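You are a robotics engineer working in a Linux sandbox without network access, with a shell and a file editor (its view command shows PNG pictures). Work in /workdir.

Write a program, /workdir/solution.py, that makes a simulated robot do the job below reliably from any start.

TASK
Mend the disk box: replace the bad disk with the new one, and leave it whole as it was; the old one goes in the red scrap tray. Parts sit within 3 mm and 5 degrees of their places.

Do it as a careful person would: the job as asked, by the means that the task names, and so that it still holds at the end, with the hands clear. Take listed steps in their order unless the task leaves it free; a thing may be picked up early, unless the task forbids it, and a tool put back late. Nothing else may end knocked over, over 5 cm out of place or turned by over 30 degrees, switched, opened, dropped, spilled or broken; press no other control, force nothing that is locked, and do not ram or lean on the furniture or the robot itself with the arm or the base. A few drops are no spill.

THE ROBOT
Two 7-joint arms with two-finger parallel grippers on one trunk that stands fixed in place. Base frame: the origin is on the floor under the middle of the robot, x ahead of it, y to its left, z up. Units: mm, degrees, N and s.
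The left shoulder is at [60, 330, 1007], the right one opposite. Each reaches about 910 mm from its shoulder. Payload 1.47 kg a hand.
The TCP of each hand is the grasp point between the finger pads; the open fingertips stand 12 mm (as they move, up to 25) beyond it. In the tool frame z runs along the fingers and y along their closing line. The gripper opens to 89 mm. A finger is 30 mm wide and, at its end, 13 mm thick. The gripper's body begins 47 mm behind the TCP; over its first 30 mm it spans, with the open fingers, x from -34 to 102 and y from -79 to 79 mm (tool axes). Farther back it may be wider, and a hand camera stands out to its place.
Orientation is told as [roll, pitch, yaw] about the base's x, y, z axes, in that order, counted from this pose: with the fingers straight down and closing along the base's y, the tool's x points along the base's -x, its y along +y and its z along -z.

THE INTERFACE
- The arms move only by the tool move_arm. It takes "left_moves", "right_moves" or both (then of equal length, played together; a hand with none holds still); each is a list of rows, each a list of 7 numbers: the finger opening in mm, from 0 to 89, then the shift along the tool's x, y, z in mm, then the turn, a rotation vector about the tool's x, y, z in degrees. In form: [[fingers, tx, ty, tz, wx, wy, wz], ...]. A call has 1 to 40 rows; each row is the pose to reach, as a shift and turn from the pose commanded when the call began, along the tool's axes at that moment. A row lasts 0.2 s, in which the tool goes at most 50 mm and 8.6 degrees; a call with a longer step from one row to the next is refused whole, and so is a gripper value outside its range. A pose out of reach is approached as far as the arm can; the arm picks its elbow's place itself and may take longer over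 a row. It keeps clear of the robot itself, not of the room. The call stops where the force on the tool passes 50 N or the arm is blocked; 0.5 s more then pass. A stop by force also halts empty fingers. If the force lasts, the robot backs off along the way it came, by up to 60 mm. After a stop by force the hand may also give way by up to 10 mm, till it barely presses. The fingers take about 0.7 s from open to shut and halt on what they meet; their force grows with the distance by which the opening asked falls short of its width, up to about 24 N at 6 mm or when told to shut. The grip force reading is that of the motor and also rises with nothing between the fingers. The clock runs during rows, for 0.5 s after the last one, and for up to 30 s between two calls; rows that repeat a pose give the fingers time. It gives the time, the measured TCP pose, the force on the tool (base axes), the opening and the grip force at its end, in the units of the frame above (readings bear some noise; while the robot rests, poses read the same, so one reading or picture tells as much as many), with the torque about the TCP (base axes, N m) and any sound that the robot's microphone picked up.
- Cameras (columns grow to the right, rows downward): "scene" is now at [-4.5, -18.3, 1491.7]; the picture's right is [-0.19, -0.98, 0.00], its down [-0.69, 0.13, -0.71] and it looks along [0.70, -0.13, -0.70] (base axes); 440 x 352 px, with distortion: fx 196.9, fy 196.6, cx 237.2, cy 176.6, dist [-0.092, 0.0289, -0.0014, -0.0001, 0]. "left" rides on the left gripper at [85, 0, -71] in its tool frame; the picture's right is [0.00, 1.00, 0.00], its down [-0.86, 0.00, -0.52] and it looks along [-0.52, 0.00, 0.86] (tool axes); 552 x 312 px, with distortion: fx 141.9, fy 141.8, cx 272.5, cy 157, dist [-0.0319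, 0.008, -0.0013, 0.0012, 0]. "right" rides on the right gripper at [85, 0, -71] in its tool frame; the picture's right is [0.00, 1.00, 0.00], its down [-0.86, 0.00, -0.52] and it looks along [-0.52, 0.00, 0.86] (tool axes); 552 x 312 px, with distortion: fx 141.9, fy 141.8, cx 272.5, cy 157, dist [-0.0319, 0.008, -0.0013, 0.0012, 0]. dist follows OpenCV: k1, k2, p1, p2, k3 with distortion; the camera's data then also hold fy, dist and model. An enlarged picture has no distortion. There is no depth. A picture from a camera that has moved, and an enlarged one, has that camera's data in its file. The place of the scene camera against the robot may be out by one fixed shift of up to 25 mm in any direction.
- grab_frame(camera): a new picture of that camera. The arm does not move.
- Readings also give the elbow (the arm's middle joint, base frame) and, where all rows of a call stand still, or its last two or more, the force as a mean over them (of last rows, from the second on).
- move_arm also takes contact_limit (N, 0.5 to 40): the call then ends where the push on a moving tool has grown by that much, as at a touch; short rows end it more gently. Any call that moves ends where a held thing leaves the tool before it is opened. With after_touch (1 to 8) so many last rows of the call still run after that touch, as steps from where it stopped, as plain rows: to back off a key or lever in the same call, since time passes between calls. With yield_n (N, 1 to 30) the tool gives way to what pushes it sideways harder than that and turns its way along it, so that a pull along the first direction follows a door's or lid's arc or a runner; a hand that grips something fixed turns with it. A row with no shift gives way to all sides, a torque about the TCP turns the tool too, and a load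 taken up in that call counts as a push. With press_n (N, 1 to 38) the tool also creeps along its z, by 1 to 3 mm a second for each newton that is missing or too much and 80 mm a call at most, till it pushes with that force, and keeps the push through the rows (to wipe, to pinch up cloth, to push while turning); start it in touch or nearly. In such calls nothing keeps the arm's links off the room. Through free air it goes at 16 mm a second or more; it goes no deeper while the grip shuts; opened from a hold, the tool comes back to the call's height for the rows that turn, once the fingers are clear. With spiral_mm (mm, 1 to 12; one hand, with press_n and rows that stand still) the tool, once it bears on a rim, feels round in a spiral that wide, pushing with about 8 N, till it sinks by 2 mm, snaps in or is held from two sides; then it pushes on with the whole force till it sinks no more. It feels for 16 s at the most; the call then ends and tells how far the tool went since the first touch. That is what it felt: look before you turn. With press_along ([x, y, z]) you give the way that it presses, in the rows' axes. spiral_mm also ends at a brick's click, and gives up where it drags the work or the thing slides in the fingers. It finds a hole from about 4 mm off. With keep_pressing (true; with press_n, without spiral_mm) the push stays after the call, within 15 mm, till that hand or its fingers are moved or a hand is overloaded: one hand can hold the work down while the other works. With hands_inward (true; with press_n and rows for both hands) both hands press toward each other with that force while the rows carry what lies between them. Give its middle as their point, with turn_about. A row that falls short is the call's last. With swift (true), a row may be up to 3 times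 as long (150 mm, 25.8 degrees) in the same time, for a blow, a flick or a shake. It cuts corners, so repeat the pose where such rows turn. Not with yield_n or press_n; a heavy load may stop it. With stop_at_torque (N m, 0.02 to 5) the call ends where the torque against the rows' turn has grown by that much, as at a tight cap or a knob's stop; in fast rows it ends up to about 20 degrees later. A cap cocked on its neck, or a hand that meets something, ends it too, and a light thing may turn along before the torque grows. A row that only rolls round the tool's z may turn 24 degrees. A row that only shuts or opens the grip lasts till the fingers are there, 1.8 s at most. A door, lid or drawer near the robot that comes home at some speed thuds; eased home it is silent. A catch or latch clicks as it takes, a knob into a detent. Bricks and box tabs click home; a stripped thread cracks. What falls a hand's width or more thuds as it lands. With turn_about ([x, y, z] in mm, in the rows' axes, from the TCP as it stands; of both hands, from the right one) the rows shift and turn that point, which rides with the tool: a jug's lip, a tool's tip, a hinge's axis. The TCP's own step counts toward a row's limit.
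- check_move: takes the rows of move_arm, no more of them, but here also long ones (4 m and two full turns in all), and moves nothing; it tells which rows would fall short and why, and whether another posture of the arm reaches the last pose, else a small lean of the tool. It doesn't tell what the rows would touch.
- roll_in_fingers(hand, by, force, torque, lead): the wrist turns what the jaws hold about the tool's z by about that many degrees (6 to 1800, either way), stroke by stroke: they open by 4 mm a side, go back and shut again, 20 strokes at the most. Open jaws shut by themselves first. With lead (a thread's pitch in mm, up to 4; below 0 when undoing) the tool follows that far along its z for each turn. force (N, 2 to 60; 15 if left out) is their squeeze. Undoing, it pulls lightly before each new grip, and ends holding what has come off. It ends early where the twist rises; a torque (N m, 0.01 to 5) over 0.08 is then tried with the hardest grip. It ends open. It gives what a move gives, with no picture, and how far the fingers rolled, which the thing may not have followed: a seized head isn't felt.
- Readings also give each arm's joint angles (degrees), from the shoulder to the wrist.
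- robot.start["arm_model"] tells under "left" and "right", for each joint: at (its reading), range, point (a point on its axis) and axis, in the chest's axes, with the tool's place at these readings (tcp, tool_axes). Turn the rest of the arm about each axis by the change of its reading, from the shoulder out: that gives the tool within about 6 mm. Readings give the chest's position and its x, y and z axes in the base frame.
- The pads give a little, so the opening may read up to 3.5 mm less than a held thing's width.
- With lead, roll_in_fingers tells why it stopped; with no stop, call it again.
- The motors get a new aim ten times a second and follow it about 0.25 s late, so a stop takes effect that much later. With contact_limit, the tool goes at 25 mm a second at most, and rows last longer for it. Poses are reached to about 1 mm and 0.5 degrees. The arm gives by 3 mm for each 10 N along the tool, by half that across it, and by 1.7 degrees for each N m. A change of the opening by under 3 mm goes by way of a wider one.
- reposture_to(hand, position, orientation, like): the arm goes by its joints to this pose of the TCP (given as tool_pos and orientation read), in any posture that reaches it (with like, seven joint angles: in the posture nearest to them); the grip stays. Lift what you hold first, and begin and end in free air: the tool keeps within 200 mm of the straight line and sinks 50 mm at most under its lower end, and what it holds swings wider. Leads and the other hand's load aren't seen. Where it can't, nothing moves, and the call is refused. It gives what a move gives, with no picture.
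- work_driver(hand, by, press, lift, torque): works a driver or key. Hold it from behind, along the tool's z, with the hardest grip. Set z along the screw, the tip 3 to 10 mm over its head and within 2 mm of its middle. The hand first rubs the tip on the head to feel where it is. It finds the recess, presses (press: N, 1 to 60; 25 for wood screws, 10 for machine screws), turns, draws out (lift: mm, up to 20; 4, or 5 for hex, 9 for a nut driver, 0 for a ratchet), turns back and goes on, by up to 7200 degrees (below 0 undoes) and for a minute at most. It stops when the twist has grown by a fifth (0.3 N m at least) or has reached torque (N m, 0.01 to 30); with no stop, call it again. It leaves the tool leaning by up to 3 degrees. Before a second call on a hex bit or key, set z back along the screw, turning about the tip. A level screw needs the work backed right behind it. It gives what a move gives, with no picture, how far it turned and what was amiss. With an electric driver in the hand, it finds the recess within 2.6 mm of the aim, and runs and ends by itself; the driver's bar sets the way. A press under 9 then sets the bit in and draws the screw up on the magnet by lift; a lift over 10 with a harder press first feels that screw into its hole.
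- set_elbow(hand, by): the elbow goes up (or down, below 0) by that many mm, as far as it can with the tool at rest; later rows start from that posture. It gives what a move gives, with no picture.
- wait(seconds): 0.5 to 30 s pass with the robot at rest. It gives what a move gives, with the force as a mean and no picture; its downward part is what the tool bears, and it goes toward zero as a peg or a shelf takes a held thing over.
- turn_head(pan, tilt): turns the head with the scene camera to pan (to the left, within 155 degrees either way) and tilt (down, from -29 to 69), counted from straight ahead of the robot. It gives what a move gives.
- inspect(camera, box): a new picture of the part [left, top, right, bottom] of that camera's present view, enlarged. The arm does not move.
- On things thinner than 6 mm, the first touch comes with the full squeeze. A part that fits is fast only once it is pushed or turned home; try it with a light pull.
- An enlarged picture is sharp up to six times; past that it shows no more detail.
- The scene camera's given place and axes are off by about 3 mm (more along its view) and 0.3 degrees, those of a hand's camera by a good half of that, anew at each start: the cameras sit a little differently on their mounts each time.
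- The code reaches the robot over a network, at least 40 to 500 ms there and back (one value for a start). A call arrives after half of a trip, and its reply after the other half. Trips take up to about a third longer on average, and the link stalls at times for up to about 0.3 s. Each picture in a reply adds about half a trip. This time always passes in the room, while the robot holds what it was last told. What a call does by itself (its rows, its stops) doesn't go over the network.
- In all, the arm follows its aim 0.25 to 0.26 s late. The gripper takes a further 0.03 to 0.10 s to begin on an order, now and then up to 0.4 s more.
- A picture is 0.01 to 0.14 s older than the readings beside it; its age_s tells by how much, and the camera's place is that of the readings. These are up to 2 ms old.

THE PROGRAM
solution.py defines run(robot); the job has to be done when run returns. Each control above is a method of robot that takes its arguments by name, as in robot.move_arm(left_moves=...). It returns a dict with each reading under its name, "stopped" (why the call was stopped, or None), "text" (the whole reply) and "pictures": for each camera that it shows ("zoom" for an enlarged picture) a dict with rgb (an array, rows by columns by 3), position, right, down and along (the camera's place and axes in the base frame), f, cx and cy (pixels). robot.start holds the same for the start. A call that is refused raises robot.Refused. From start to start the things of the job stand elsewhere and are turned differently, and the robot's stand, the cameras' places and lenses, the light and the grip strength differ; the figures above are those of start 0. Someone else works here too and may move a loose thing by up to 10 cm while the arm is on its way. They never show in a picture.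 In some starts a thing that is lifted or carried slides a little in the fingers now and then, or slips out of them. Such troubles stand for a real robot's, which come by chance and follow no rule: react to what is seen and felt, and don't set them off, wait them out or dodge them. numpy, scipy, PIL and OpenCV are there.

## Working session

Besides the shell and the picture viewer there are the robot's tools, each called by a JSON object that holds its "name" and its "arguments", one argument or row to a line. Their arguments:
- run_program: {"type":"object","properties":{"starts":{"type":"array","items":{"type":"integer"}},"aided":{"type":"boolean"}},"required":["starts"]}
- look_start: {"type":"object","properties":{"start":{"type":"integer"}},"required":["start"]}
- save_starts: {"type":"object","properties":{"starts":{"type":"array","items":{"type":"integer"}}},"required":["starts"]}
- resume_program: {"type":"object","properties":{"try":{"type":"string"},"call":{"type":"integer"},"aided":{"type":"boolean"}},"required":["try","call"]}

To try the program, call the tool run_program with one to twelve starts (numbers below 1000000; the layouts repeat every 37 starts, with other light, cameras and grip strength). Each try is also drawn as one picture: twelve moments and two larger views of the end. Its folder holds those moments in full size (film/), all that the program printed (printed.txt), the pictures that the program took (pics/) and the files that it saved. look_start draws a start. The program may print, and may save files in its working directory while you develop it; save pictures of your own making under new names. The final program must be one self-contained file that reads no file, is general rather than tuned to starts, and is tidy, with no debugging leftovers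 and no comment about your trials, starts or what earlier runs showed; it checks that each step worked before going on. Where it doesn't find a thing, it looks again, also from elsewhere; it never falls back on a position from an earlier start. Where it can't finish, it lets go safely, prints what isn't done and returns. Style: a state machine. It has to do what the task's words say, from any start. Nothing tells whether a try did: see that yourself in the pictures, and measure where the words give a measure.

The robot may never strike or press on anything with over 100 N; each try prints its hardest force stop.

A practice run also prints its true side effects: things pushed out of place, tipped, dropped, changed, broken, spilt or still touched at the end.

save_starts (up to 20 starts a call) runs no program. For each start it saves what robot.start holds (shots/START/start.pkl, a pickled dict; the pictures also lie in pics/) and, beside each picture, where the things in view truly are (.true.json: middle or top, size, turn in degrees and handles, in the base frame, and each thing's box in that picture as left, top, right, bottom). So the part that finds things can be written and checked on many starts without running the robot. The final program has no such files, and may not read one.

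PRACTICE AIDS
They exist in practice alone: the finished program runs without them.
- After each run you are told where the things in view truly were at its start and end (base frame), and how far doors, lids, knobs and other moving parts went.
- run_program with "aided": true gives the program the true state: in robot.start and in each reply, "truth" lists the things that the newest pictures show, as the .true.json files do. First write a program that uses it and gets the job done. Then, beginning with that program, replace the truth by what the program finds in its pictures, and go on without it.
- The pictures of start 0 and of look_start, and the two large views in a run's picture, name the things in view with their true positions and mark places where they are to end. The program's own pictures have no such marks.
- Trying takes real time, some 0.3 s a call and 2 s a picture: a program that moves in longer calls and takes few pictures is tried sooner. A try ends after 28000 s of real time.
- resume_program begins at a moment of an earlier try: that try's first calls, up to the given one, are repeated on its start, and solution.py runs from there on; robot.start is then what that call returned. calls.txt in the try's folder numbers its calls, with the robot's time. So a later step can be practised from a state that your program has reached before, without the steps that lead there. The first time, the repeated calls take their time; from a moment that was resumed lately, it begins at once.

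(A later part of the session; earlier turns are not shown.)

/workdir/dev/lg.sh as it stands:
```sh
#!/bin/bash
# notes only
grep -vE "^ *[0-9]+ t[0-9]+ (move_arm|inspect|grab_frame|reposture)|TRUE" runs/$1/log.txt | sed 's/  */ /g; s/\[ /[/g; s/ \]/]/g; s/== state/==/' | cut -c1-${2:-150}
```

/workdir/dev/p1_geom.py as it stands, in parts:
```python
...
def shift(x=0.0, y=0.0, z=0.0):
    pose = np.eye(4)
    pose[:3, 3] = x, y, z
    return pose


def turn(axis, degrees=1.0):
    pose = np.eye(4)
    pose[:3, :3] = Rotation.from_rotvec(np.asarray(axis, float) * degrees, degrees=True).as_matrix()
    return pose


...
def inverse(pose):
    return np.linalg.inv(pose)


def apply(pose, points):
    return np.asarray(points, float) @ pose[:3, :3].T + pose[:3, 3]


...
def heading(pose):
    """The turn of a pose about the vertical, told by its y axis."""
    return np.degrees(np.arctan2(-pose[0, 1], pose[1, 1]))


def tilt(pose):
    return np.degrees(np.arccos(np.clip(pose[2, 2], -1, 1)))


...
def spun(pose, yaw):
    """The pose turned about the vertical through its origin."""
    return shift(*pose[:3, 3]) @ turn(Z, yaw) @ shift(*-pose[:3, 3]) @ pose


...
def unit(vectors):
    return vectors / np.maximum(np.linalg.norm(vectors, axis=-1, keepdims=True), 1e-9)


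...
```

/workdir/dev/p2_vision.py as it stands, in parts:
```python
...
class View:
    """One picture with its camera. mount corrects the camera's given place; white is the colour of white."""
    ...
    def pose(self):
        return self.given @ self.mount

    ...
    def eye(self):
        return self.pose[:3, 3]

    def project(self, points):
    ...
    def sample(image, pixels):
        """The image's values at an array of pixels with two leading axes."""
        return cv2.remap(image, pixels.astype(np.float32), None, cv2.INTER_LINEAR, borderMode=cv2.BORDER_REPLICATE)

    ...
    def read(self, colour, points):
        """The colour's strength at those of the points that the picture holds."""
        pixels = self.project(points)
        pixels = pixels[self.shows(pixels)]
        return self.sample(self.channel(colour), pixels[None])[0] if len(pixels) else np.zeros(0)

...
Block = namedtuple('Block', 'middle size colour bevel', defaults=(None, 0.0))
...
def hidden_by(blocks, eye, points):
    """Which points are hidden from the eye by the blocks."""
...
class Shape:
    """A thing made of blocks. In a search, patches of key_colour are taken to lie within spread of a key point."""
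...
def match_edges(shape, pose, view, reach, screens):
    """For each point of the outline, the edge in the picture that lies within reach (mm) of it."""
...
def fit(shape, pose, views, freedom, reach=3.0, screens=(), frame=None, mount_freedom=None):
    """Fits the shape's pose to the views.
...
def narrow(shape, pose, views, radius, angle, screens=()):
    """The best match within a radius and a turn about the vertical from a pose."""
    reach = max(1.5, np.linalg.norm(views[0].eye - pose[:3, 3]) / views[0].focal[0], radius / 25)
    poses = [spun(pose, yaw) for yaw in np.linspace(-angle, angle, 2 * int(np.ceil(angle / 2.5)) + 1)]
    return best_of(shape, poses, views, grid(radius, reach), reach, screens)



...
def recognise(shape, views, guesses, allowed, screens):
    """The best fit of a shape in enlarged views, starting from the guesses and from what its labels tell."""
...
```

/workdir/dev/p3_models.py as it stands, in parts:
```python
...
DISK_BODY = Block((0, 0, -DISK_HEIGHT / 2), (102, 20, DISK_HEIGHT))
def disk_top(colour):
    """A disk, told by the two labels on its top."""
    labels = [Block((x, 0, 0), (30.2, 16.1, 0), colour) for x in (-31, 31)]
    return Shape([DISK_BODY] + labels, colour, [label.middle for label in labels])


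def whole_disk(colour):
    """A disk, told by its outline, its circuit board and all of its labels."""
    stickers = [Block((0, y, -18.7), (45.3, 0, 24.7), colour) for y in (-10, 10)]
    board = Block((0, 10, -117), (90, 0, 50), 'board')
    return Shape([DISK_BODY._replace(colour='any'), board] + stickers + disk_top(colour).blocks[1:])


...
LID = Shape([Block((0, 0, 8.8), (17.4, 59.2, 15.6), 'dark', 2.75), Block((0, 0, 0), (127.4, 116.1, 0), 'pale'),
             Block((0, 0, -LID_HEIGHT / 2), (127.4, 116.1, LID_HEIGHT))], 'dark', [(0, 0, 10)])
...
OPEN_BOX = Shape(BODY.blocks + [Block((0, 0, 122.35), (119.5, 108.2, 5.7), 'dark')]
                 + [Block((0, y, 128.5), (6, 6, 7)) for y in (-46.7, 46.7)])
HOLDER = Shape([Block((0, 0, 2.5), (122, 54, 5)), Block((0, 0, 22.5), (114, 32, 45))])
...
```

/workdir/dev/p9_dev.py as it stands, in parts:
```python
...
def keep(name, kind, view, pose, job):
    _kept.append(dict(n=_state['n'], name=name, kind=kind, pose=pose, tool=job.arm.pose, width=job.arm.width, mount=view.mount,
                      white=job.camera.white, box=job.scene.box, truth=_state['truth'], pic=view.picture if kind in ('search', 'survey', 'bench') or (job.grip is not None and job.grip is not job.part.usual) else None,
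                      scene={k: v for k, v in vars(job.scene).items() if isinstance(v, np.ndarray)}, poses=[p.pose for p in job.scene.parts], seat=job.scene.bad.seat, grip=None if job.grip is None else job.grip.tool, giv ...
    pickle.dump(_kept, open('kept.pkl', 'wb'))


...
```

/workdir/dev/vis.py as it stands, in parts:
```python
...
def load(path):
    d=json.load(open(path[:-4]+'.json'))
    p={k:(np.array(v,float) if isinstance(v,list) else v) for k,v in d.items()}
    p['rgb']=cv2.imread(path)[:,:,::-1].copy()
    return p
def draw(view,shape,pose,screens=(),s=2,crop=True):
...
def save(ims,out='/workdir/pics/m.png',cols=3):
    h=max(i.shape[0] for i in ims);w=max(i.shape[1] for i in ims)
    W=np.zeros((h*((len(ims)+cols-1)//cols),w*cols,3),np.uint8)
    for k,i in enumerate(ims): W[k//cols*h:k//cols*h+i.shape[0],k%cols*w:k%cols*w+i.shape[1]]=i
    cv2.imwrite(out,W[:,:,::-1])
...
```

```bash
cd /workdir; python3 dev/sum.py 020; dev/lg.sh 020_start112 130
```

```text
020_start112 374s box [725.0, -230.0] lid 0 0 897 -90 0 | new 0 -24 826 -90 0 | bad -12 159 754 6 90 | tray -10 158 | The disk box is mended.
020_start113 371s box [675.0, -230.0] lid 0 0 897 -90 0 | new 0 -24 826 -90 0 | bad -12 159 754 7 90 | tray -10 158 | The disk box is mended.
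020_start114 352s box [675.0, -180.0] lid 0 0 897 -90 0 | new 0 -24 826 -90 0 | bad -11 159 754 8 90 | tray -10 158 | The disk box is mended.
 == clear_view lid
 == find_box lid
 == measure_box lid
 box [724.8 -230.1 739.3 0. 0. -0.] 0.90 mount [0.8 -1.1 3.3 0.3 0. -0.1]
 == look_round lid
 tray [-11.6 156. 0. 0. 0. -0.3] 0.61
 search new disk (([48.7 -135.2 152. 0. 0. 0.], 0.32))
 survey new disk [50.8 -135.2 151.3 0.2 -1.4 180.] 0.55
 survey new disk [51. -134.5 150.8 -1.9 0.3 -0.1] 0.58
 bench -182.50 125.00 -252.50
 == plan lid
 room 14.10 goal [-105. -150. 59. 0. 0. -0.]
 == grasp lid
 measure lid [0. 0.1 177.8 -0.1 0. -0.1] 0.98 [0. -0. 177.6 0. 0. -0.] 0.98
 measure lid [0. 0.1 177.9 -0.2 -0. -0.1] 0.96 [0. 0.1 177.6 0. 0. -0.1] 0.96
 == lift lid
 level 184.00 52.07
 hold lid [-0.2 -0.1 0.9 0.1 0.2 -0.1] 0.90 0.90
 == set_aside lid
 hold lid [0.8 -0.2 0.9 0.1 0.4 -0.1] 0.90 0.90
 hold lid [0.5 -0.2 0.9 -0. 0.4 0.] 0.90 0.90
 lower stop -0.27 1.10
 lower stop -0.37 0.40
 == check lid
 measure lid [-104.9 -150.1 61. 1.5 1.8 -0.7] 0.88 [-104.5 -150.9 59. 0. 0. -0.4] 0.93
 == plan lid
 == plan clamp bar
 room 32.12 goal [-150. 0. 47.6 0. 0. -0.]
 == grasp clamp bar
 measure clamp bar [-0. -0.1 172.5 0.1 -0.3 0.] 0.96 [0. 0. 172.8 0. 0. -0.] 0.96
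 measure clamp bar [-0. -0.1 172.1 0.1 -0.2 0.1] 0.96 [-0. 0.2 172.8 0. 0. 0.] 0.96
 == lift clamp bar
 level 150.00 10.75
 hold clamp bar [0.1 0. 0.6 -0.1 0. 0.] 0.95 0.95
 == set_aside clamp bar
 hold clamp bar [-0.2 -0.1 0.5 -0. -0.1 0.1] 0.95 0.95
 hold clamp bar [0.2 -0.1 0.6 0. 0.2 0.] 0.95 0.95
 lower stop -0.15 0.90
 lower stop -0.45 0.80
 == check clamp bar
 measure clamp bar [-149.8 0.4 47.2 0.2 -0.1 -0.1] 0.96 [-149.8 0.6 47.6 0. 0. -0.1] 0.96
 == plan clamp bar
 == plan bad disk
 == read_labels bad disk
 track box False [0.1 0. 0. 0. 0. 0.] 0.90
 red (0.00, 1.00)
 == plan bad disk
 tray [-11.6 156.9 0. 0. 0. 0.7] 0.59
 room 6.00 goal [43.4 157.5 151. 0. 0. -89.3]
 == grasp bad disk
 measure bad disk [-0.1 -24.2 159.6 0.1 0.4 -0.] 0.94 [0.1 -24.2 159.4 0. 0. -0.] 0.94
 measure bad disk [0.6 -24.2 159.3 -0. 0.3 -0.] 0.94 [0.5 -24.2 159.4 0. 0. -0.] 0.94
 == lift bad disk
 level 176.00 150.30
 hold bad disk [-0.5 -0.6 0.9 0.1 -0.1 -0.] 0.93 0.93
 == scrap bad disk
 tray [-9.8 158.8 0. 0. 0. 0.2] 0.72
 hold bad disk [-0.4 0.4 1.4 0.1 -0. 0.] 0.94 0.94
 tray [-12. 156.8 0. 0. 0. 1.1] 0.69
 survey bad disk [-85.7 160.8 12.2 69.4 -70.2 -70.] 0.76
 == plan bad disk
 == plan new disk
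 room 31.14 goal [0. -24. 159.4 0. 0. 0.]
 == grasp new disk
 measure new disk [49.8 -135.6 153.3 -0.6 0.4 0.] 0.94 [51.2 -135.7 152.3 0. 0. -0.1] 0.94
 measure new disk [50.6 -135.2 152.2 0. 0.2 -0.] 0.94 [50.4 -135.2 152.3 0. 0. -0.] 0.94
 == lift new disk
 level 150.00 130.97
 hold new disk [0. -0.3 0.6 -0.2 0.1 -0.1] 0.94 0.94
 == fit new disk
 track box False [0.1 -0.4 0. 0. 0. -0.3] 0.97
 hold new disk [0.1 0. 0.5 -0.2 0.1 -0.1] 0.93 0.93
 lower stop 22.26 -2.50
 lower stop 14.26 0.10
 hold new disk [-0.3 -0.1 0.5 -0.2 0.3 -0.] 0.93 0.93
 == press_home new disk
 pushed new disk [0.6 -0.4 -0.2 0.1 0.2 -0.] heard: snap
 measure new disk [-0.3 -24.2 159.6 -0. 0.4 -0.] 0.94 [0.1 -24.2 159.4 0. 0. -0.] 0.94
 == plan new disk
 == plan clamp bar
 room 4.23 goal [0. 0. 172.8 0. 0. 0.]
 == grasp clamp bar
 measure clamp bar [-149.6 0.4 47.4 0.3 -0.1 -0.] 0.96 [-149.6 0.7 47.6 0. 0. -0.1] 0.96
 measure clamp bar [-149.7 -0.1 47.1 0.3 -0.2 0.] 0.96 [-149.6 0.2 47.6 0. 0. -0.] 0.96
 == lift clamp bar
 level 176.00 161.85
 hold clamp bar [0.4 0. 0.8 0.4 0.2 -0.2] 0.95 0.95
 == fit clamp bar
 track box False [0.2 0.1 0. 0. 0. -0.2] 0.97
 hold clamp bar [0.5 -0.1 0.6 0.3 0.4 -0.2] 0.95 0.95
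 hold clamp bar [0.7 0. 0.6 0.2 0.5 -0.1] 0.95 0.95
 == press_home clamp bar
 pushed clamp bar [-0.2 0.3 -0.8 0.3 -0.2 0.] heard: snap
 measure clamp bar [-0.1 -0. 172.4 0. -0.2 -0.2] 0.96 [-0.1 0.1 172.8 0. 0. -0.2] 0.96
 == plan clamp bar
 == plan lid
 room 9.93 goal [0. 0. 177.6 0. 0. 0.]
 == grasp lid
 measure lid [-104.9 -150.3 60.5 1.4 1.5 -0.6] 0.90 [-105.5 -150.5 61. 0. 0. -0.3] 0.59
 measure lid [-104.6 -150.8 58.7 0. 0.1 -0.4] 0.92 [-104.4 -150.4 60.5 0. 0. -0.4] 0.54
 == lift lid
 level 184.00 171.13
 hold lid [0.6 -0. 0.6 0.1 -0.1 0.] 0.90 0.90
 == fit lid
 track box False [0.2 0.1 0. 0. 0. 0.1] 0.85
 hold lid [0. 0.1 0.8 0.2 -0. 0.1] 0.84 0.84
 hold lid [0.5 -0.1 1.1 0.1 -0.5 0.1] 0.94 0.94
 == press_home lid
 pushed lid [0.1 -0.1 0.1 -0.2 -0.4 -0.2] heard: snap
 measure lid [-0. -0.2 177.4 0. 0.1 -0.1] 0.97 [-0. -0.2 177.6 0. 0. -0.1] 0.96
 == plan lid
```

```bash
cd /workdir; cat > dev/t5.py <<'EOF'
exec(open('/workdir/dev/vis.py').read())
import pickle
ims=[]
for r in ('112','113'):
    K=pickle.load(open('/workdir/runs/020_start%s/kept.pkl'%r,'rb'))
    S=[k for k in K if k['kind']=='survey' and k['name']=='new disk'][:2]+[k for k in K if k['kind']=='bench'][:1]
    for k in S:
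        v=View(k['pic'],k['mount'],k['white'])
        ims.append(draw(v,whole_disk('green'),k['box']@shift(50,-135,152),[(OPEN_BOX,k['box']),(LID,k['poses'][0])],s=1))
save(ims,cols=3)
EOF
python3 dev/t5.py; grep -h "survey new" runs/020*/log.txt
```

```text
    survey new disk [  50.8 -135.2  151.3    0.2   -1.4  180. ] 0.55
    survey new disk [  51.  -134.5  150.8   -1.9    0.3   -0.1] 0.58
    survey new disk [  51.  -134.8  151.5   -1.8   -0.2    0. ] 0.63
    survey new disk [  50.3 -135.3  152.8   -1.9    0.    -0.2] 0.56
```

View /workdir/pics/m.png

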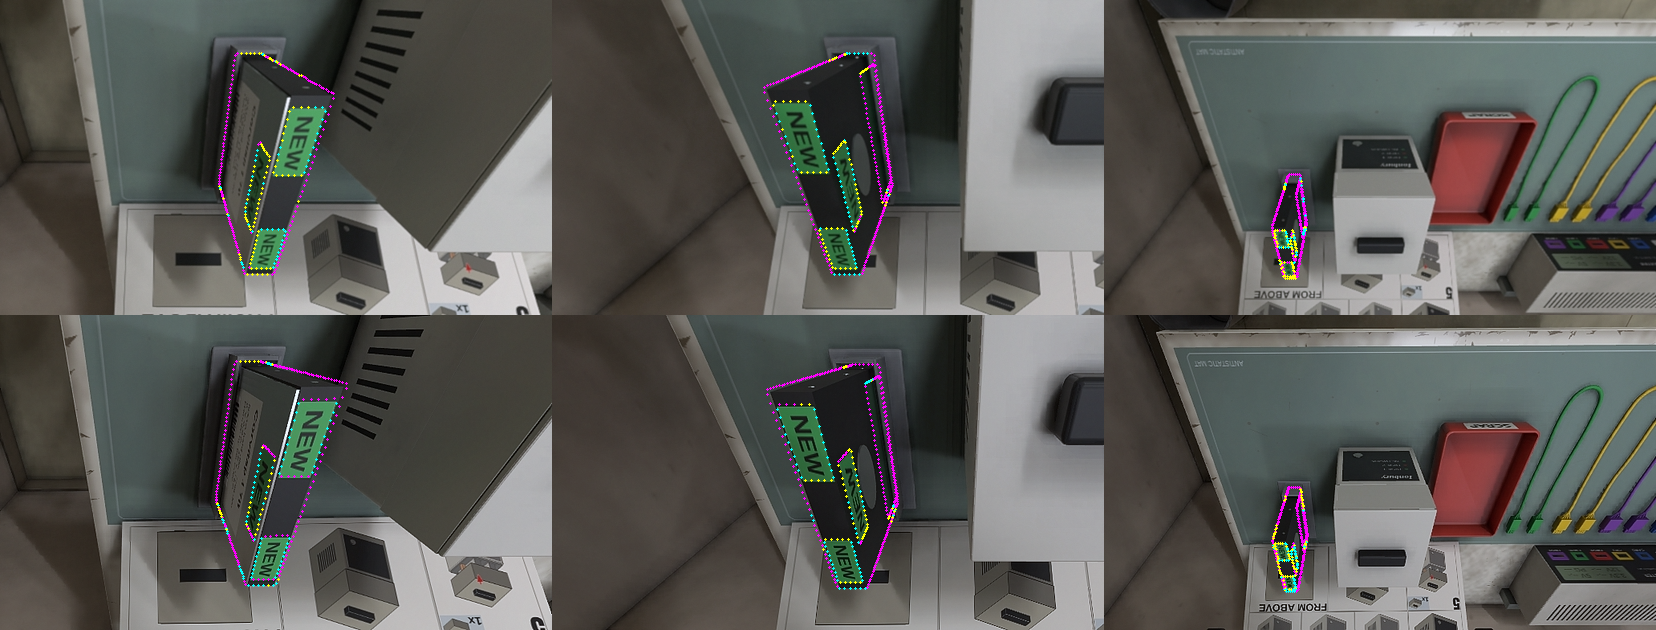

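```bash
cd /workdir; cat > dev/t7.py <<'EOF'
exec(open('/workdir/dev/vis.py').read())
import pickle
from multiprocessing import Pool
def load_cases():
    out=[]
    for d in sorted(glob.glob('/workdir/runs/01[89]_start*')+glob.glob('/workdir/runs/020_start*')):
        K=pickle.load(open(d+'/kept.pkl','rb'))
        S=[k for k in K if k['kind']=='survey' and 'disk' in k['name']]
        for a,b in zip(S[::2],S[1::2]):
            t=[t for t in a['truth'] if a['name'] in t['name']]
            if t: out.append((d[-12:],a,b,t[0]))
    return out
def setup(a,b):
    views=[View(k['pic'],k['mount'],k['white']) for k in (a,b)]
    box=a['box']; screens=[(OPEN_BOX,box),(HOLDER,box@shift(50,-135,0))]+([(LID,a['poses'][0])] if a['poses'][0] is not None else [])
    return views,screens,'red' if 'bad' in a['name'] else 'green'
def job(c):
    d,a,b,t=c
    views,screens,col=setup(a,b); box=a['box']
    shape=whole_disk(col)
    g=[] if a['pose'] is None else [a['pose']]
    p,q=recognise(shape,views,g,lambda c:-15<c[:,2].min()-740<150,screens)
    if p is not None and np.linalg.norm(apply(p,(0,0,-73.5))-t['centre'])<10 and abs(tilt(p)-t['tilt'])<5:
        if t['tilt']==0 and abs(heading(p))>90: p=spun(p,180)
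        return (d,a,b,t,p)
if __name__=='__main__':
    C=load_cases(); print(len(C))
    with Pool(8) as P: R=[r for r in P.map(job,C) if r]
    print(len(R)); pickle.dump(R,open('/workdir/dev/disk_cases.pkl','wb'))
EOF
nproc; OMP_NUM_THREADS=1 python3 dev/t7.py; cat > dev/t8.py <<'EOF'
__name__='x'
exec(open('/workdir/dev/t7.py').read())
R=pickle.load(open('/workdir/dev/disk_cases.pkl','rb'))
ims=[]
for d,a,b,t,p in R:
    views,screens,col=setup(a,b)
    for v in views:
        e=unit(apply(inverse(p),v.eye)-(0,0,-73.5))
        if abs(e[1])>0.6 and len([1 for s,i in ims if s==np.sign(e[1])])<4:
            xs,zs=np.meshgrid(np.arange(-60,60,1/3),np.arange(10,-160,-1/3))
            pts=np.stack([xs,np.full_like(xs,10*np.sign(e[1])),zs],-1)
            im=np.clip(View.sample(v.rgb,v.project(apply(p,pts))),0,255).astype(np.uint8)
            for x in range(-50,51,10): cv2.line(im,((x+60)*3,0),((x+60)*3,12),(255,255,0))
            for z in range(0,-151,-10): cv2.line(im,(0,(10-z)*3),(12+8*(z%50==0),(10-z)*3),(255,255,0))
            ims.append((np.sign(e[1]),im)); break
save([i for s,i in sorted(ims,key=lambda x:x[0])],cols=4)
EOF
python3 dev/t8.py
```

```text
2
74
70
```

View /workdir/pics/m.png

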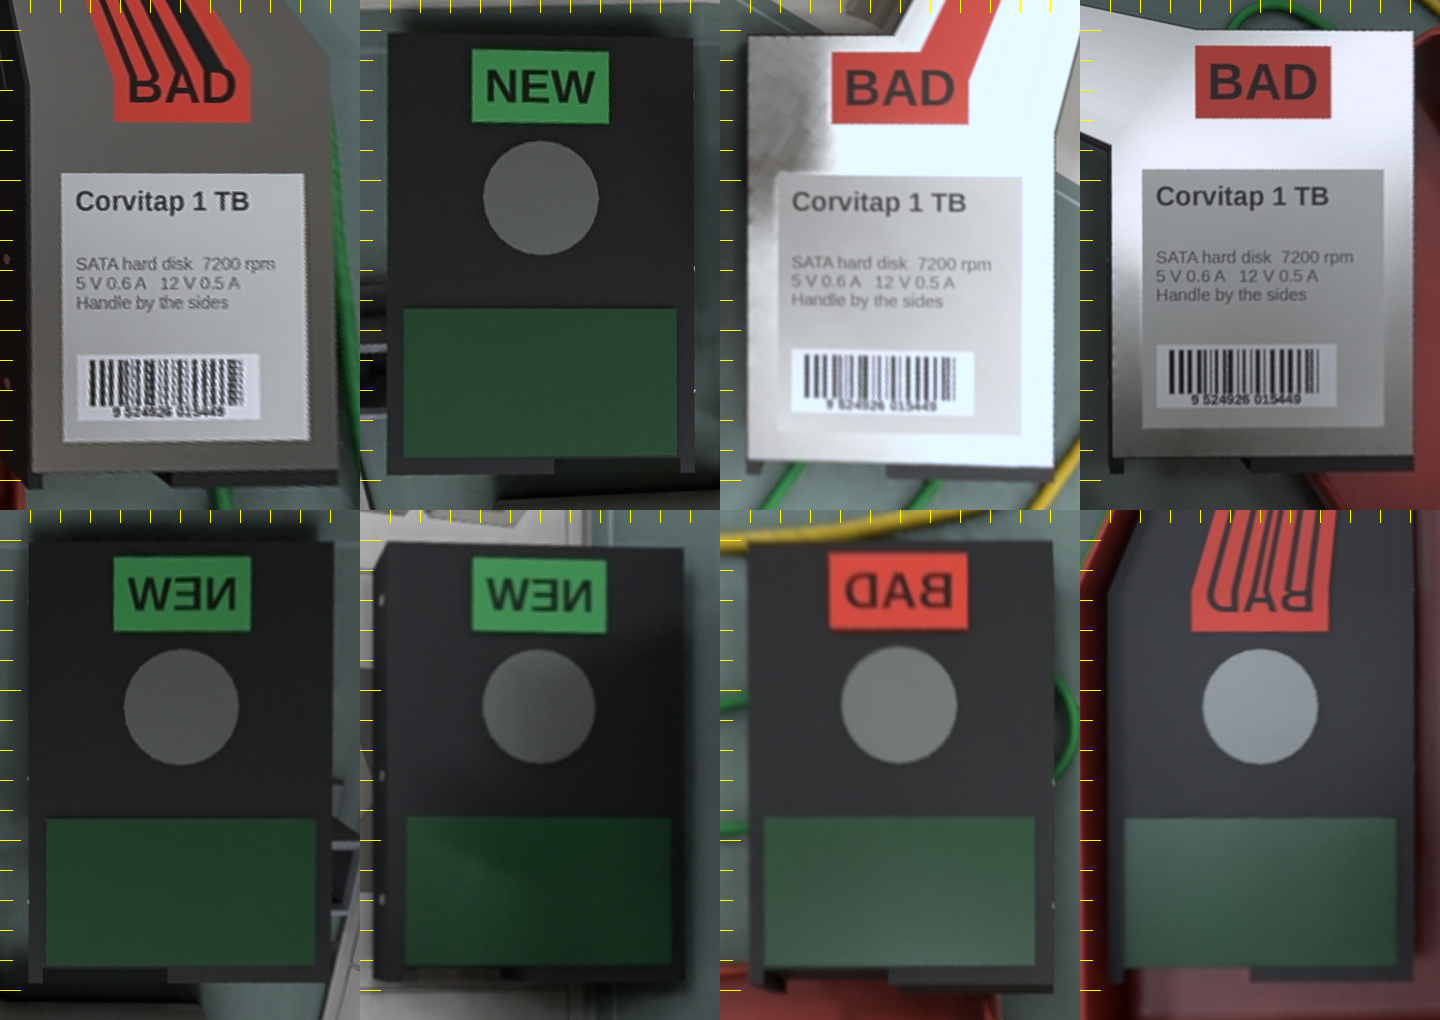

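```bash
cd /workdir; cat > dev/t8.py <<'EOF'
__name__='x'
exec(open('/workdir/dev/t7.py').read())
R=pickle.load(open('/workdir/dev/disk_cases.pkl','rb'))
R=[r for r in R if r[3]['tilt']>0][::2]+[r for r in R if r[3]['tilt']==0][::7]+R[-3:]
def model(col,m):
    bx,by,zt,zb,y1,y2,yb,yl,zl,zs=m
    return Shape([Block((0,0,(zt+zb)/2),(bx,by,zt-zb),'any'),Block((0,yb,-117),(90,0,50),'board'),Block((0,yl,zl),(80.6,0,86),'any')]+[Block((0,y,zs),(45.3,0,24.7),col) for y in (y1,y2)]+disk_top(col).blocks[1:])
m=np.array([102,20,0,-147,-10.3,10.3,10.3,-10.3,-90,-18.7])
D=[(setup(a,b),p) for d,a,b,t,p in R]
for it in range(3):
    out=[];qs=[]
    for (views,screens,col),p in D:
        f=max([fit(model(col,m),g,views,[4]*6,3,screens) for g in (p,p@turn(Z,180))],key=lambda f:f.quality); qs.append(f.quality); out.append(((views,screens,col),f.pose))
    D=out; print(it,m,np.mean(qs),np.min(qs))
    # residual offsets of each family of edges
    acc={}
    for (views,screens,col),p in D:
        for v in views:
            mt=match_edges(model(col,m),p,v,1.5,screens)
            if not mt: continue
            off=np.sum((mt.pixels-v.project(apply(p,mt.points)))*mt.normals,1)/mt.scale
            for q,o,n in zip(mt.points,off,mt.normals):
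                J=[np.sum((v.project(apply(p,q+e))-v.project(apply(p,q)))*n) for e in np.eye(3)]
                row=np.zeros(10); x,y,z=q
                on=lambda a,b:abs(a-b)<1e-3
                if on(abs(y),m[1]/2) or on(abs(x),m[0]/2) or on(z,m[3]) or (on(z,m[2]) and abs(y)>8.5):
                    if on(abs(x),m[0]/2): row[0]=J[0]*np.sign(x)/2
                    if on(abs(y),m[1]/2): row[1]=J[1]*np.sign(y)/2
                    if on(z,m[2]): row[2]=J[2]
                    if on(z,m[3]): row[3]=J[2]
                elif abs(z)<1e-3: pass
                elif z>-35: row[4 if y<0 else 5]=J[1]; row[9]=J[2]
                elif y>0: row[6]=J[1]
                else: row[7]=J[1]; row[8]=J[2]
                six=np.r_[J,np.cross(q,J)*np.pi/180]
                sc=mt.scale.mean()
                acc.setdefault(id(views),[]).append((row,six,o*sc if 0 else np.sum((mt.pixels[np.all(mt.points==q,1)][0]-v.project(apply(p,q)))*n)))
    N=len(acc); A=[];b=[]
    for i,rows in enumerate(acc.values()):
        for row,six,r in rows:
            a=np.zeros(10+6*N); a[:10]=row; a[10+6*i:16+6*i]=six; A.append(a); b.append(r)
    A=np.array(A);b=np.array(b);x=np.zeros(A.shape[1])
    for k in range(12):
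        w=1/np.sqrt(1+((b-A@x)/1.0)**2); x=np.linalg.solve((A*w[:,None]**2).T@A+np.eye(len(x))*0.3,(A*w[:,None]**2).T@b)
    m=m+x[:10]
print(m)
EOF
time python3 dev/t8.py
```

```text
0 [ 102.    20.     0.  -147.   -10.3   10.3   10.3  -10.3  -90.   -18.7] 0.6882440290203508 0.5534979423868313
1 [ 101.4    18.25   -0.42 -147.12  -10.17   10.41    8.86   -9.49  -91.13  -18.19] 0.8144181984107024 0.5977011494252874
2 [ 101.28   17.79   -0.48 -147.18  -10.31   10.36    8.67   -9.02  -91.15  -18.08] 0.8105280489798384 0.6412037037037037
[ 101.23   17.76   -0.55 -147.31  -10.31   10.33    8.84   -8.68  -90.99  -18.13]
real	1m28.320s
user	1m28.529s
sys	0m0.453s
```

```bash
cd /workdir/dev; python3 - <<'EOF'
def sub(f,a,b):
    s=open(f).read(); assert s.count(a)==1,(f,a,s.count(a)); open(f,'w').write(s.replace(a,b))
sub('p3_models.py','''    stickers = [Block((0, y, -18.7), (45.3, 0, 24.7), colour) for y in (-10, 10)]
    board = Block((0, 10, -117), (90, 0, 50), 'board')
    return Shape([DISK_BODY._replace(colour='any'), board] + stickers + disk_top(colour).blocks[1:])''','''    body = Block((0, 0, -73.9), (101.3, 17.8, 146.8), 'any')
    board, type_plate = Block((0, 8.9, -117), (90, 0, 50), 'board'), Block((0, -8.9, -91), (80.6, 0, 86), 'any')
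    stickers = [Block((0, y, -18.1), (45.3, 0, 24.7), colour) for y in (-10.3, 10.3)]
    return Shape([body, board, type_plate] + stickers + disk_top(colour).blocks[1:])''')
EOF
cd ..; cat > dev/t9.py <<'EOF'
__name__='x'
exec(open('/workdir/dev/t7.py').read())
from multiprocessing import Pool
def job(c):
    d,a,b,t=c
    views,screens,col=setup(a,b); box=a['box']
    if a['pose'] is not None and a['poses'][3] is None and a['n']<30: screens=screens[:1]+screens[2:]
    shape=whole_disk(col)
    g=[] if a['pose'] is None else [a['pose'],narrow(shape,a['pose'],views,15,10,screens).pose]
    p,q=recognise(shape,views,g,lambda c:-15<c[:,2].min()-740<150,screens)
    if p is None: return d,None
    q2=fit(shape,p@turn(Z,180),views,[5]*6,3,screens).quality
    return d[-3:],a['name'],t['tilt'],(apply(p,(0,0,-73.5))-t['centre']).round(1),round(tilt(p),1),round(heading(p)),round(q,2),round(q2,2)
import multiprocessing
C=load_cases()
for c in C: print(*job(c),flush=True)
EOF
OMP_NUM_THREADS=1 python3 dev/t9.py | sed 's/  */ /g' | awk '{printf "%s%s", $0, (NR%2?"  |  ":"\n")}'
```

```text
148 new disk 0 [-0.8 -0.6 0.8] 0.6 0 0.85 0.73  |  148 bad disk 90 [ 0.3 1.2 -6.9] 90.1 175 0.56 0.38
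148 new disk 113 [-0.9 -0.8 0.1] 113.4 2 0.79 0.78  |  149 new disk 0 [-0.2 -1.1 1.2] 0.5 0 0.8 0.69
149 bad disk 92 [-0.1 0.2 -0.9] 92.7 -34 0.79 0.53  |  018_start149 None
150 new disk 0 [-0. -0.8 0.7] 0.5 0 0.83 0.74  |  018_start150 None
150 new disk 114 [-0.1 -0.7 0. ] 114.4 0 0.84 0.81  |  151 new disk 0 [-0.3 -1.1 0.8] 0.6 0 0.88 0.76
151 bad disk 88 [ 0.5 -0.4 -0.6] 88.1 -25 0.72 0.48  |  151 new disk 90 [ 0.6 -0.8 -0.6] 85.2 94 0.6 0.39
152 new disk 0 [-0.6 -0.4 -0.2] 0.7 0 0.79 0.72  |  152 bad disk 90 [-0.2 0.5 -1.6] 89.4 -18 0.68 0.5
152 new disk 90 [ 0.2 -0.1 -0.5] 90.1 90 0.78 0.77  |  153 new disk 0 [ 0.2 -0.2 1.1] 0.5 0 0.8 0.7
153 bad disk 108 [-0.5 0.1 0.3] 108.0 -173 0.8 0.76  |  154 new disk 0 [-0.3 -1.4 1.1] 0.4 0 0.79 0.71
154 bad disk 90 [-0.5 -0.6 0.8] 89.5 -73 0.84 0.82  |  154 new disk 109 [ 0. -1.4 0.2] 109.5 -179 0.85 0.79
155 new disk 0 [-0.2 -0.8 -0.1] 0.4 0 0.86 0.71  |  155 bad disk 97 [ 0.1 -0.2 -2.4] 97.3 -106 0.84 0.57
155 new disk 90 [-0.8 0.5 -0.7] 90.1 -10 0.8 0.77  |  156 new disk 0 [-0.2 -0.4 1. ] 0.7 0 0.86 0.79
156 bad disk 89 [-0.2 1.1 -4.7] 86.2 44 0.73 0.54  |  156 new disk 90 [ 0.6 0.9 -0.4] 90.0 -68 0.84 0.76
157 new disk 0 [-0.7 -0.7 1.2] 0.8 0 0.79 0.69  |  158 new disk 0 [ 0.4 -0.3 0.4] 0.4 0 0.85 0.75
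158 bad disk 73 [ 0.1 0.1 -1.1] 73.5 -85 0.79 0.58  |  158 new disk 114 [ 0. 0.1 -0.9] 114.0 180 0.84 0.84
159 new disk 0 [-1. -0.8 0.4] 0.6 0 0.86 0.76  |  159 bad disk 90 [-1.6 -0.4 -0.7] 90.1 110 0.59 0.42
159 new disk 0 [-0.1 -0.5 0.7] 0.3 1 0.88 0.78  |  185 new disk 0 [-0.3 -0.9 0.2] 0.5 0 0.86 0.73
185 new disk 8 [ 0.5 -0.6 0.5] 7.7 -1 0.88 0.8  |  186 new disk 0 [-0.3 -1. 0.3] 0.4 0 0.79 0.68
186 new disk 0 [ 0.1 -0.6 0.4] 0.5 0 0.83 0.75  |  186 new disk 50 [-0.4 -0.3 -1.5] 50.1 -1 0.6 0.72
187 new disk 0 [-0.1 -0.5 -0.8] 0.9 0 0.79 0.67  |  187 new disk 0 [ 0.6 -0.8 -0.6] 0.4 -1 0.82 0.72
187 new disk 49 [ 0.2 0.1 -0.9] 49.5 179 0.69 0.64  |  188 new disk 0 [ 0. -1.1 0.8] 0.5 0 0.88 0.78
188 new disk 0 [ 0.5 -0.5 0.5] 0.2 0 0.89 0.81  |  188 new disk 19 [ 0.4 -0.5 -0.5] 18.7 0 0.93 0.81
189 new disk 0 [-0. -0.5 0.9] 0.6 0 0.87 0.76  |  189 new disk 23 [ 0. -0.2 0.3] 23.1 0 0.88 0.8
190 new disk 0 [-0.8 -0.7 -0.3] 0.5 0 0.8 0.71  |  190 new disk 0 [-0.3 -0.4 0.6] 0.4 0 0.86 0.79
190 new disk 0 [-0.7 -0.4 0.6] 0.5 0 0.87 0.8  |  190 new disk 54 [-0.2 0.4 -1.5] 53.8 0 0.72 0.65
191 new disk 0 [ 0.9 -0.4 -0.1] 0.4 0 0.81 0.72  |  191 new disk 0 [ 0.1 0.2 -0. ] 0.4 0 0.84 0.76
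191 new disk 24 [-0. -0.5 -0.6] 24.3 -1 0.88 0.77  |  192 new disk 0 [ 0.1 -0.7 -0.9] 0.5 0 0.84 0.73
192 new disk 21 [ 0.9 -0.5 -1.6] 21.3 -1 0.88 0.79  |  193 new disk 0 [ 0.2 -0.5 0. ] 0.5 0 0.85 0.77
193 new disk 0 [ 0.7 -0.1 -0. ] 0.3 0 0.86 0.8  |  193 new disk 63 [-129.7 -0. 83.4] 74.0 -4 0.43 0.43
194 new disk 0 [ 0.6 -0.1 0.6] 0.4 0 0.84 0.74  |  194 new disk 0 [ 0.6 -0. 0.1] 0.4 0 0.84 0.77
194 new disk 43 [ 1.5 0.4 -0.4] 42.9 0 0.87 0.78  |  195 new disk 0 [-0.6 -0.8 1.1] 0.8 0 0.83 0.65
195 new disk 0 [ 0.5 -0.9 0.8] 0.5 0 0.86 0.81  |  195 new disk 21 [ 0. -0.7 1.3] 21.0 0 0.93 0.83
196 new disk 0 [-0. 0. 1.2] 0.6 0 0.88 0.78  |  196 new disk 36 [0.1 0.2 1.4] 35.7 0 0.84 0.6
112 new disk 0 [-0.2 -0.1 -0.2] 0.3 0 0.72 0.69  |  112 new disk 0 [-0.2 -0.5 0.1] 0.3 0 0.71 0.67
112 bad disk 90 [-0.5 0.6 -0.4] 89.7 -143 0.85 0.77  |  113 new disk 0 [-0.5 -0.7 0.6] 0.2 0 0.72 0.66
113 bad disk 90 [-0.4 0.6 0.5] 89.9 -163 0.82 0.75  |  114 new disk 0 [-0.1 -0.9 2. ] 0.5 0 0.73 0.65
114 bad disk 90 [-0.3 -0.3 0.9] 89.3 -127 0.76 0.73  |  114 bad disk 90 [-0. -0.4 0.3] 89.6 -25 0.83 0.78
```

```bash
cd /workdir; cat > dev/t8.py <<'EOF'
__name__='x'
exec(open('/workdir/dev/t7.py').read())
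R=pickle.load(open('/workdir/dev/disk_cases.pkl','rb'))
def board(shape,pose,views,screens):
    pts=np.array([(x,9.5,z) for x in range(-40,41,5) for z in range(-138,-95,4)],float)
    vals=[]
    for v in views:
        w=apply(pose,pts); keep=np.ones(len(pts),bool)
        if unit(v.eye-w.mean(0))@pose[:3,1]<0.1: continue
        for s,p in screens: keep&=~hidden_by(s.blocks,apply(inverse(p),v.eye),apply(inverse(p),w))
        if keep.any(): vals+=list(v.read('board',w[keep]))
    return len(vals),round(float(np.mean(vals)),2) if vals else None
for d,a,b,t,p in R:
    views,screens,col=setup(a,b); s=whole_disk(col)
    p=fit(s,p,views,[4]*6,3,screens).pose
    print(d[-3:],a['name'][:3],t['tilt'],round(heading(p)),board(s,p,views,screens),board(s,p@turn(Z,180),views,screens))
EOF
python3 dev/t8.py | awk '{printf "%-52s%s", $0, (NR%3?"| ":"\n")}'
```

```text
148 new 0 0 (51, 0.25) (51, 0.0)                    | 148 bad 90 173 (0, None) (374, 0.0)                 | 148 new 113 2 (0, None) (374, 0.5)                  
149 new 0 0 (51, 0.26) (51, 0.0)                    | 149 bad 92 -36 (0, None) (374, 0.0)                 | 150 new 0 0 (51, 0.2) (51, 0.0)                     
150 new 114 180 (374, 0.51) (0, None)               | 151 new 0 0 (51, 0.25) (51, 0.0)                    | 151 bad 88 -26 (0, None) (374, 0.0)                 
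152 new 0 0 (51, 0.21) (51, 0.0)                    | 152 bad 90 -19 (0, None) (368, 0.0)                 | 152 new 90 90 (374, 0.46) (0, None)                 
153 new 0 0 (51, 0.25) (51, 0.0)                    | 153 bad 108 7 (374, 0.28) (0, None)                 | 154 new 0 0 (51, 0.23) (51, 0.0)                    
154 bad 90 -71 (374, 0.33) (0, None)                | 154 new 109 -179 (364, 0.47) (0, None)              | 155 new 0 0 (51, 0.25) (51, 0.0)                    
155 bad 97 -106 (0, None) (374, 0.0)                | 155 new 90 -10 (277, 0.52) (0, None)                | 156 new 0 0 (51, 0.21) (51, 0.0)                    
156 bad 89 43 (0, None) (374, 0.0)                  | 156 new 90 -68 (0, None) (327, 0.2)                 | 157 new 0 0 (51, 0.23) (51, 0.0)                    
158 new 0 0 (51, 0.21) (51, 0.0)                    | 158 bad 73 -84 (0, None) (349, 0.0)                 | 158 new 114 180 (374, 0.49) (0, None)               
159 new 0 0 (51, 0.23) (51, 0.0)                    | 159 bad 90 110 (0, None) (374, 0.0)                 | 159 new 0 1 (150, 0.07) (187, 0.01)                 
185 new 0 0 (51, 0.22) (51, 0.0)                    | 185 new 8 -1 (112, 0.31) (109, 0.0)                 | 186 new 0 0 (51, 0.21) (51, 0.0)                    
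186 new 0 0 (51, 0.25) (51, 0.0)                    | 186 new 50 179 (0, None) (186, 0.38)                | 187 new 0 0 (51, 0.24) (51, 0.0)                    
187 new 0 -1 (51, 0.26) (51, 0.0)                   | 187 new 49 179 (0, None) (187, 0.46)                | 188 new 0 0 (51, 0.25) (51, 0.0)                    
188 new 0 0 (51, 0.27) (51, 0.0)                    | 188 new 19 0 (109, 0.28) (109, 0.0)                 | 189 new 0 0 (51, 0.24) (51, 0.0)                    
189 new 23 0 (120, 0.26) (121, 0.0)                 | 190 new 0 0 (51, 0.22) (51, 0.0)                    | 190 new 0 0 (51, 0.27) (51, 0.0)                    
190 new 0 0 (51, 0.28) (51, 0.01)                   | 190 new 54 0 (129, 0.29) (138, 0.01)                | 191 new 0 0 (51, 0.23) (51, 0.0)                    
191 new 0 0 (51, 0.26) (51, 0.0)                    | 191 new 24 -1 (125, 0.27) (125, 0.0)                | 192 new 0 0 (51, 0.24) (51, 0.0)                    
192 new 21 179 (115, 0.0) (115, 0.3)                | 193 new 0 0 (51, 0.23) (51, 0.0)                    | 193 new 0 0 (51, 0.26) (51, 0.0)                    
194 new 0 0 (51, 0.24) (51, 0.0)                    | 194 new 0 0 (51, 0.27) (51, 0.0)                    | 194 new 43 0 (143, 0.29) (143, 0.01)                
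195 new 0 0 (51, 0.26) (51, 0.0)                    | 195 new 0 0 (51, 0.29) (51, 0.0)                    | 195 new 21 0 (118, 0.28) (119, 0.0)                 
196 new 0 0 (51, 0.24) (51, 0.0)                    | 196 new 36 0 (0, None) (374, 0.0)                   | 112 new 0 0 (51, 0.33) (51, 0.0)                    
112 new 0 0 (51, 0.35) (51, 0.0)                    | 112 bad 90 -145 (374, 0.44) (0, None)               | 113 new 0 0 (51, 0.28) (51, 0.0)                    
113 bad 90 -166 (374, 0.42) (0, None)               | 114 new 0 0 (51, 0.31) (51, 0.0)                    | 114 bad 90 144 (0, None) (374, 0.41)                
114 bad 90 175 (374, 0.41) (0, None)                | 
```

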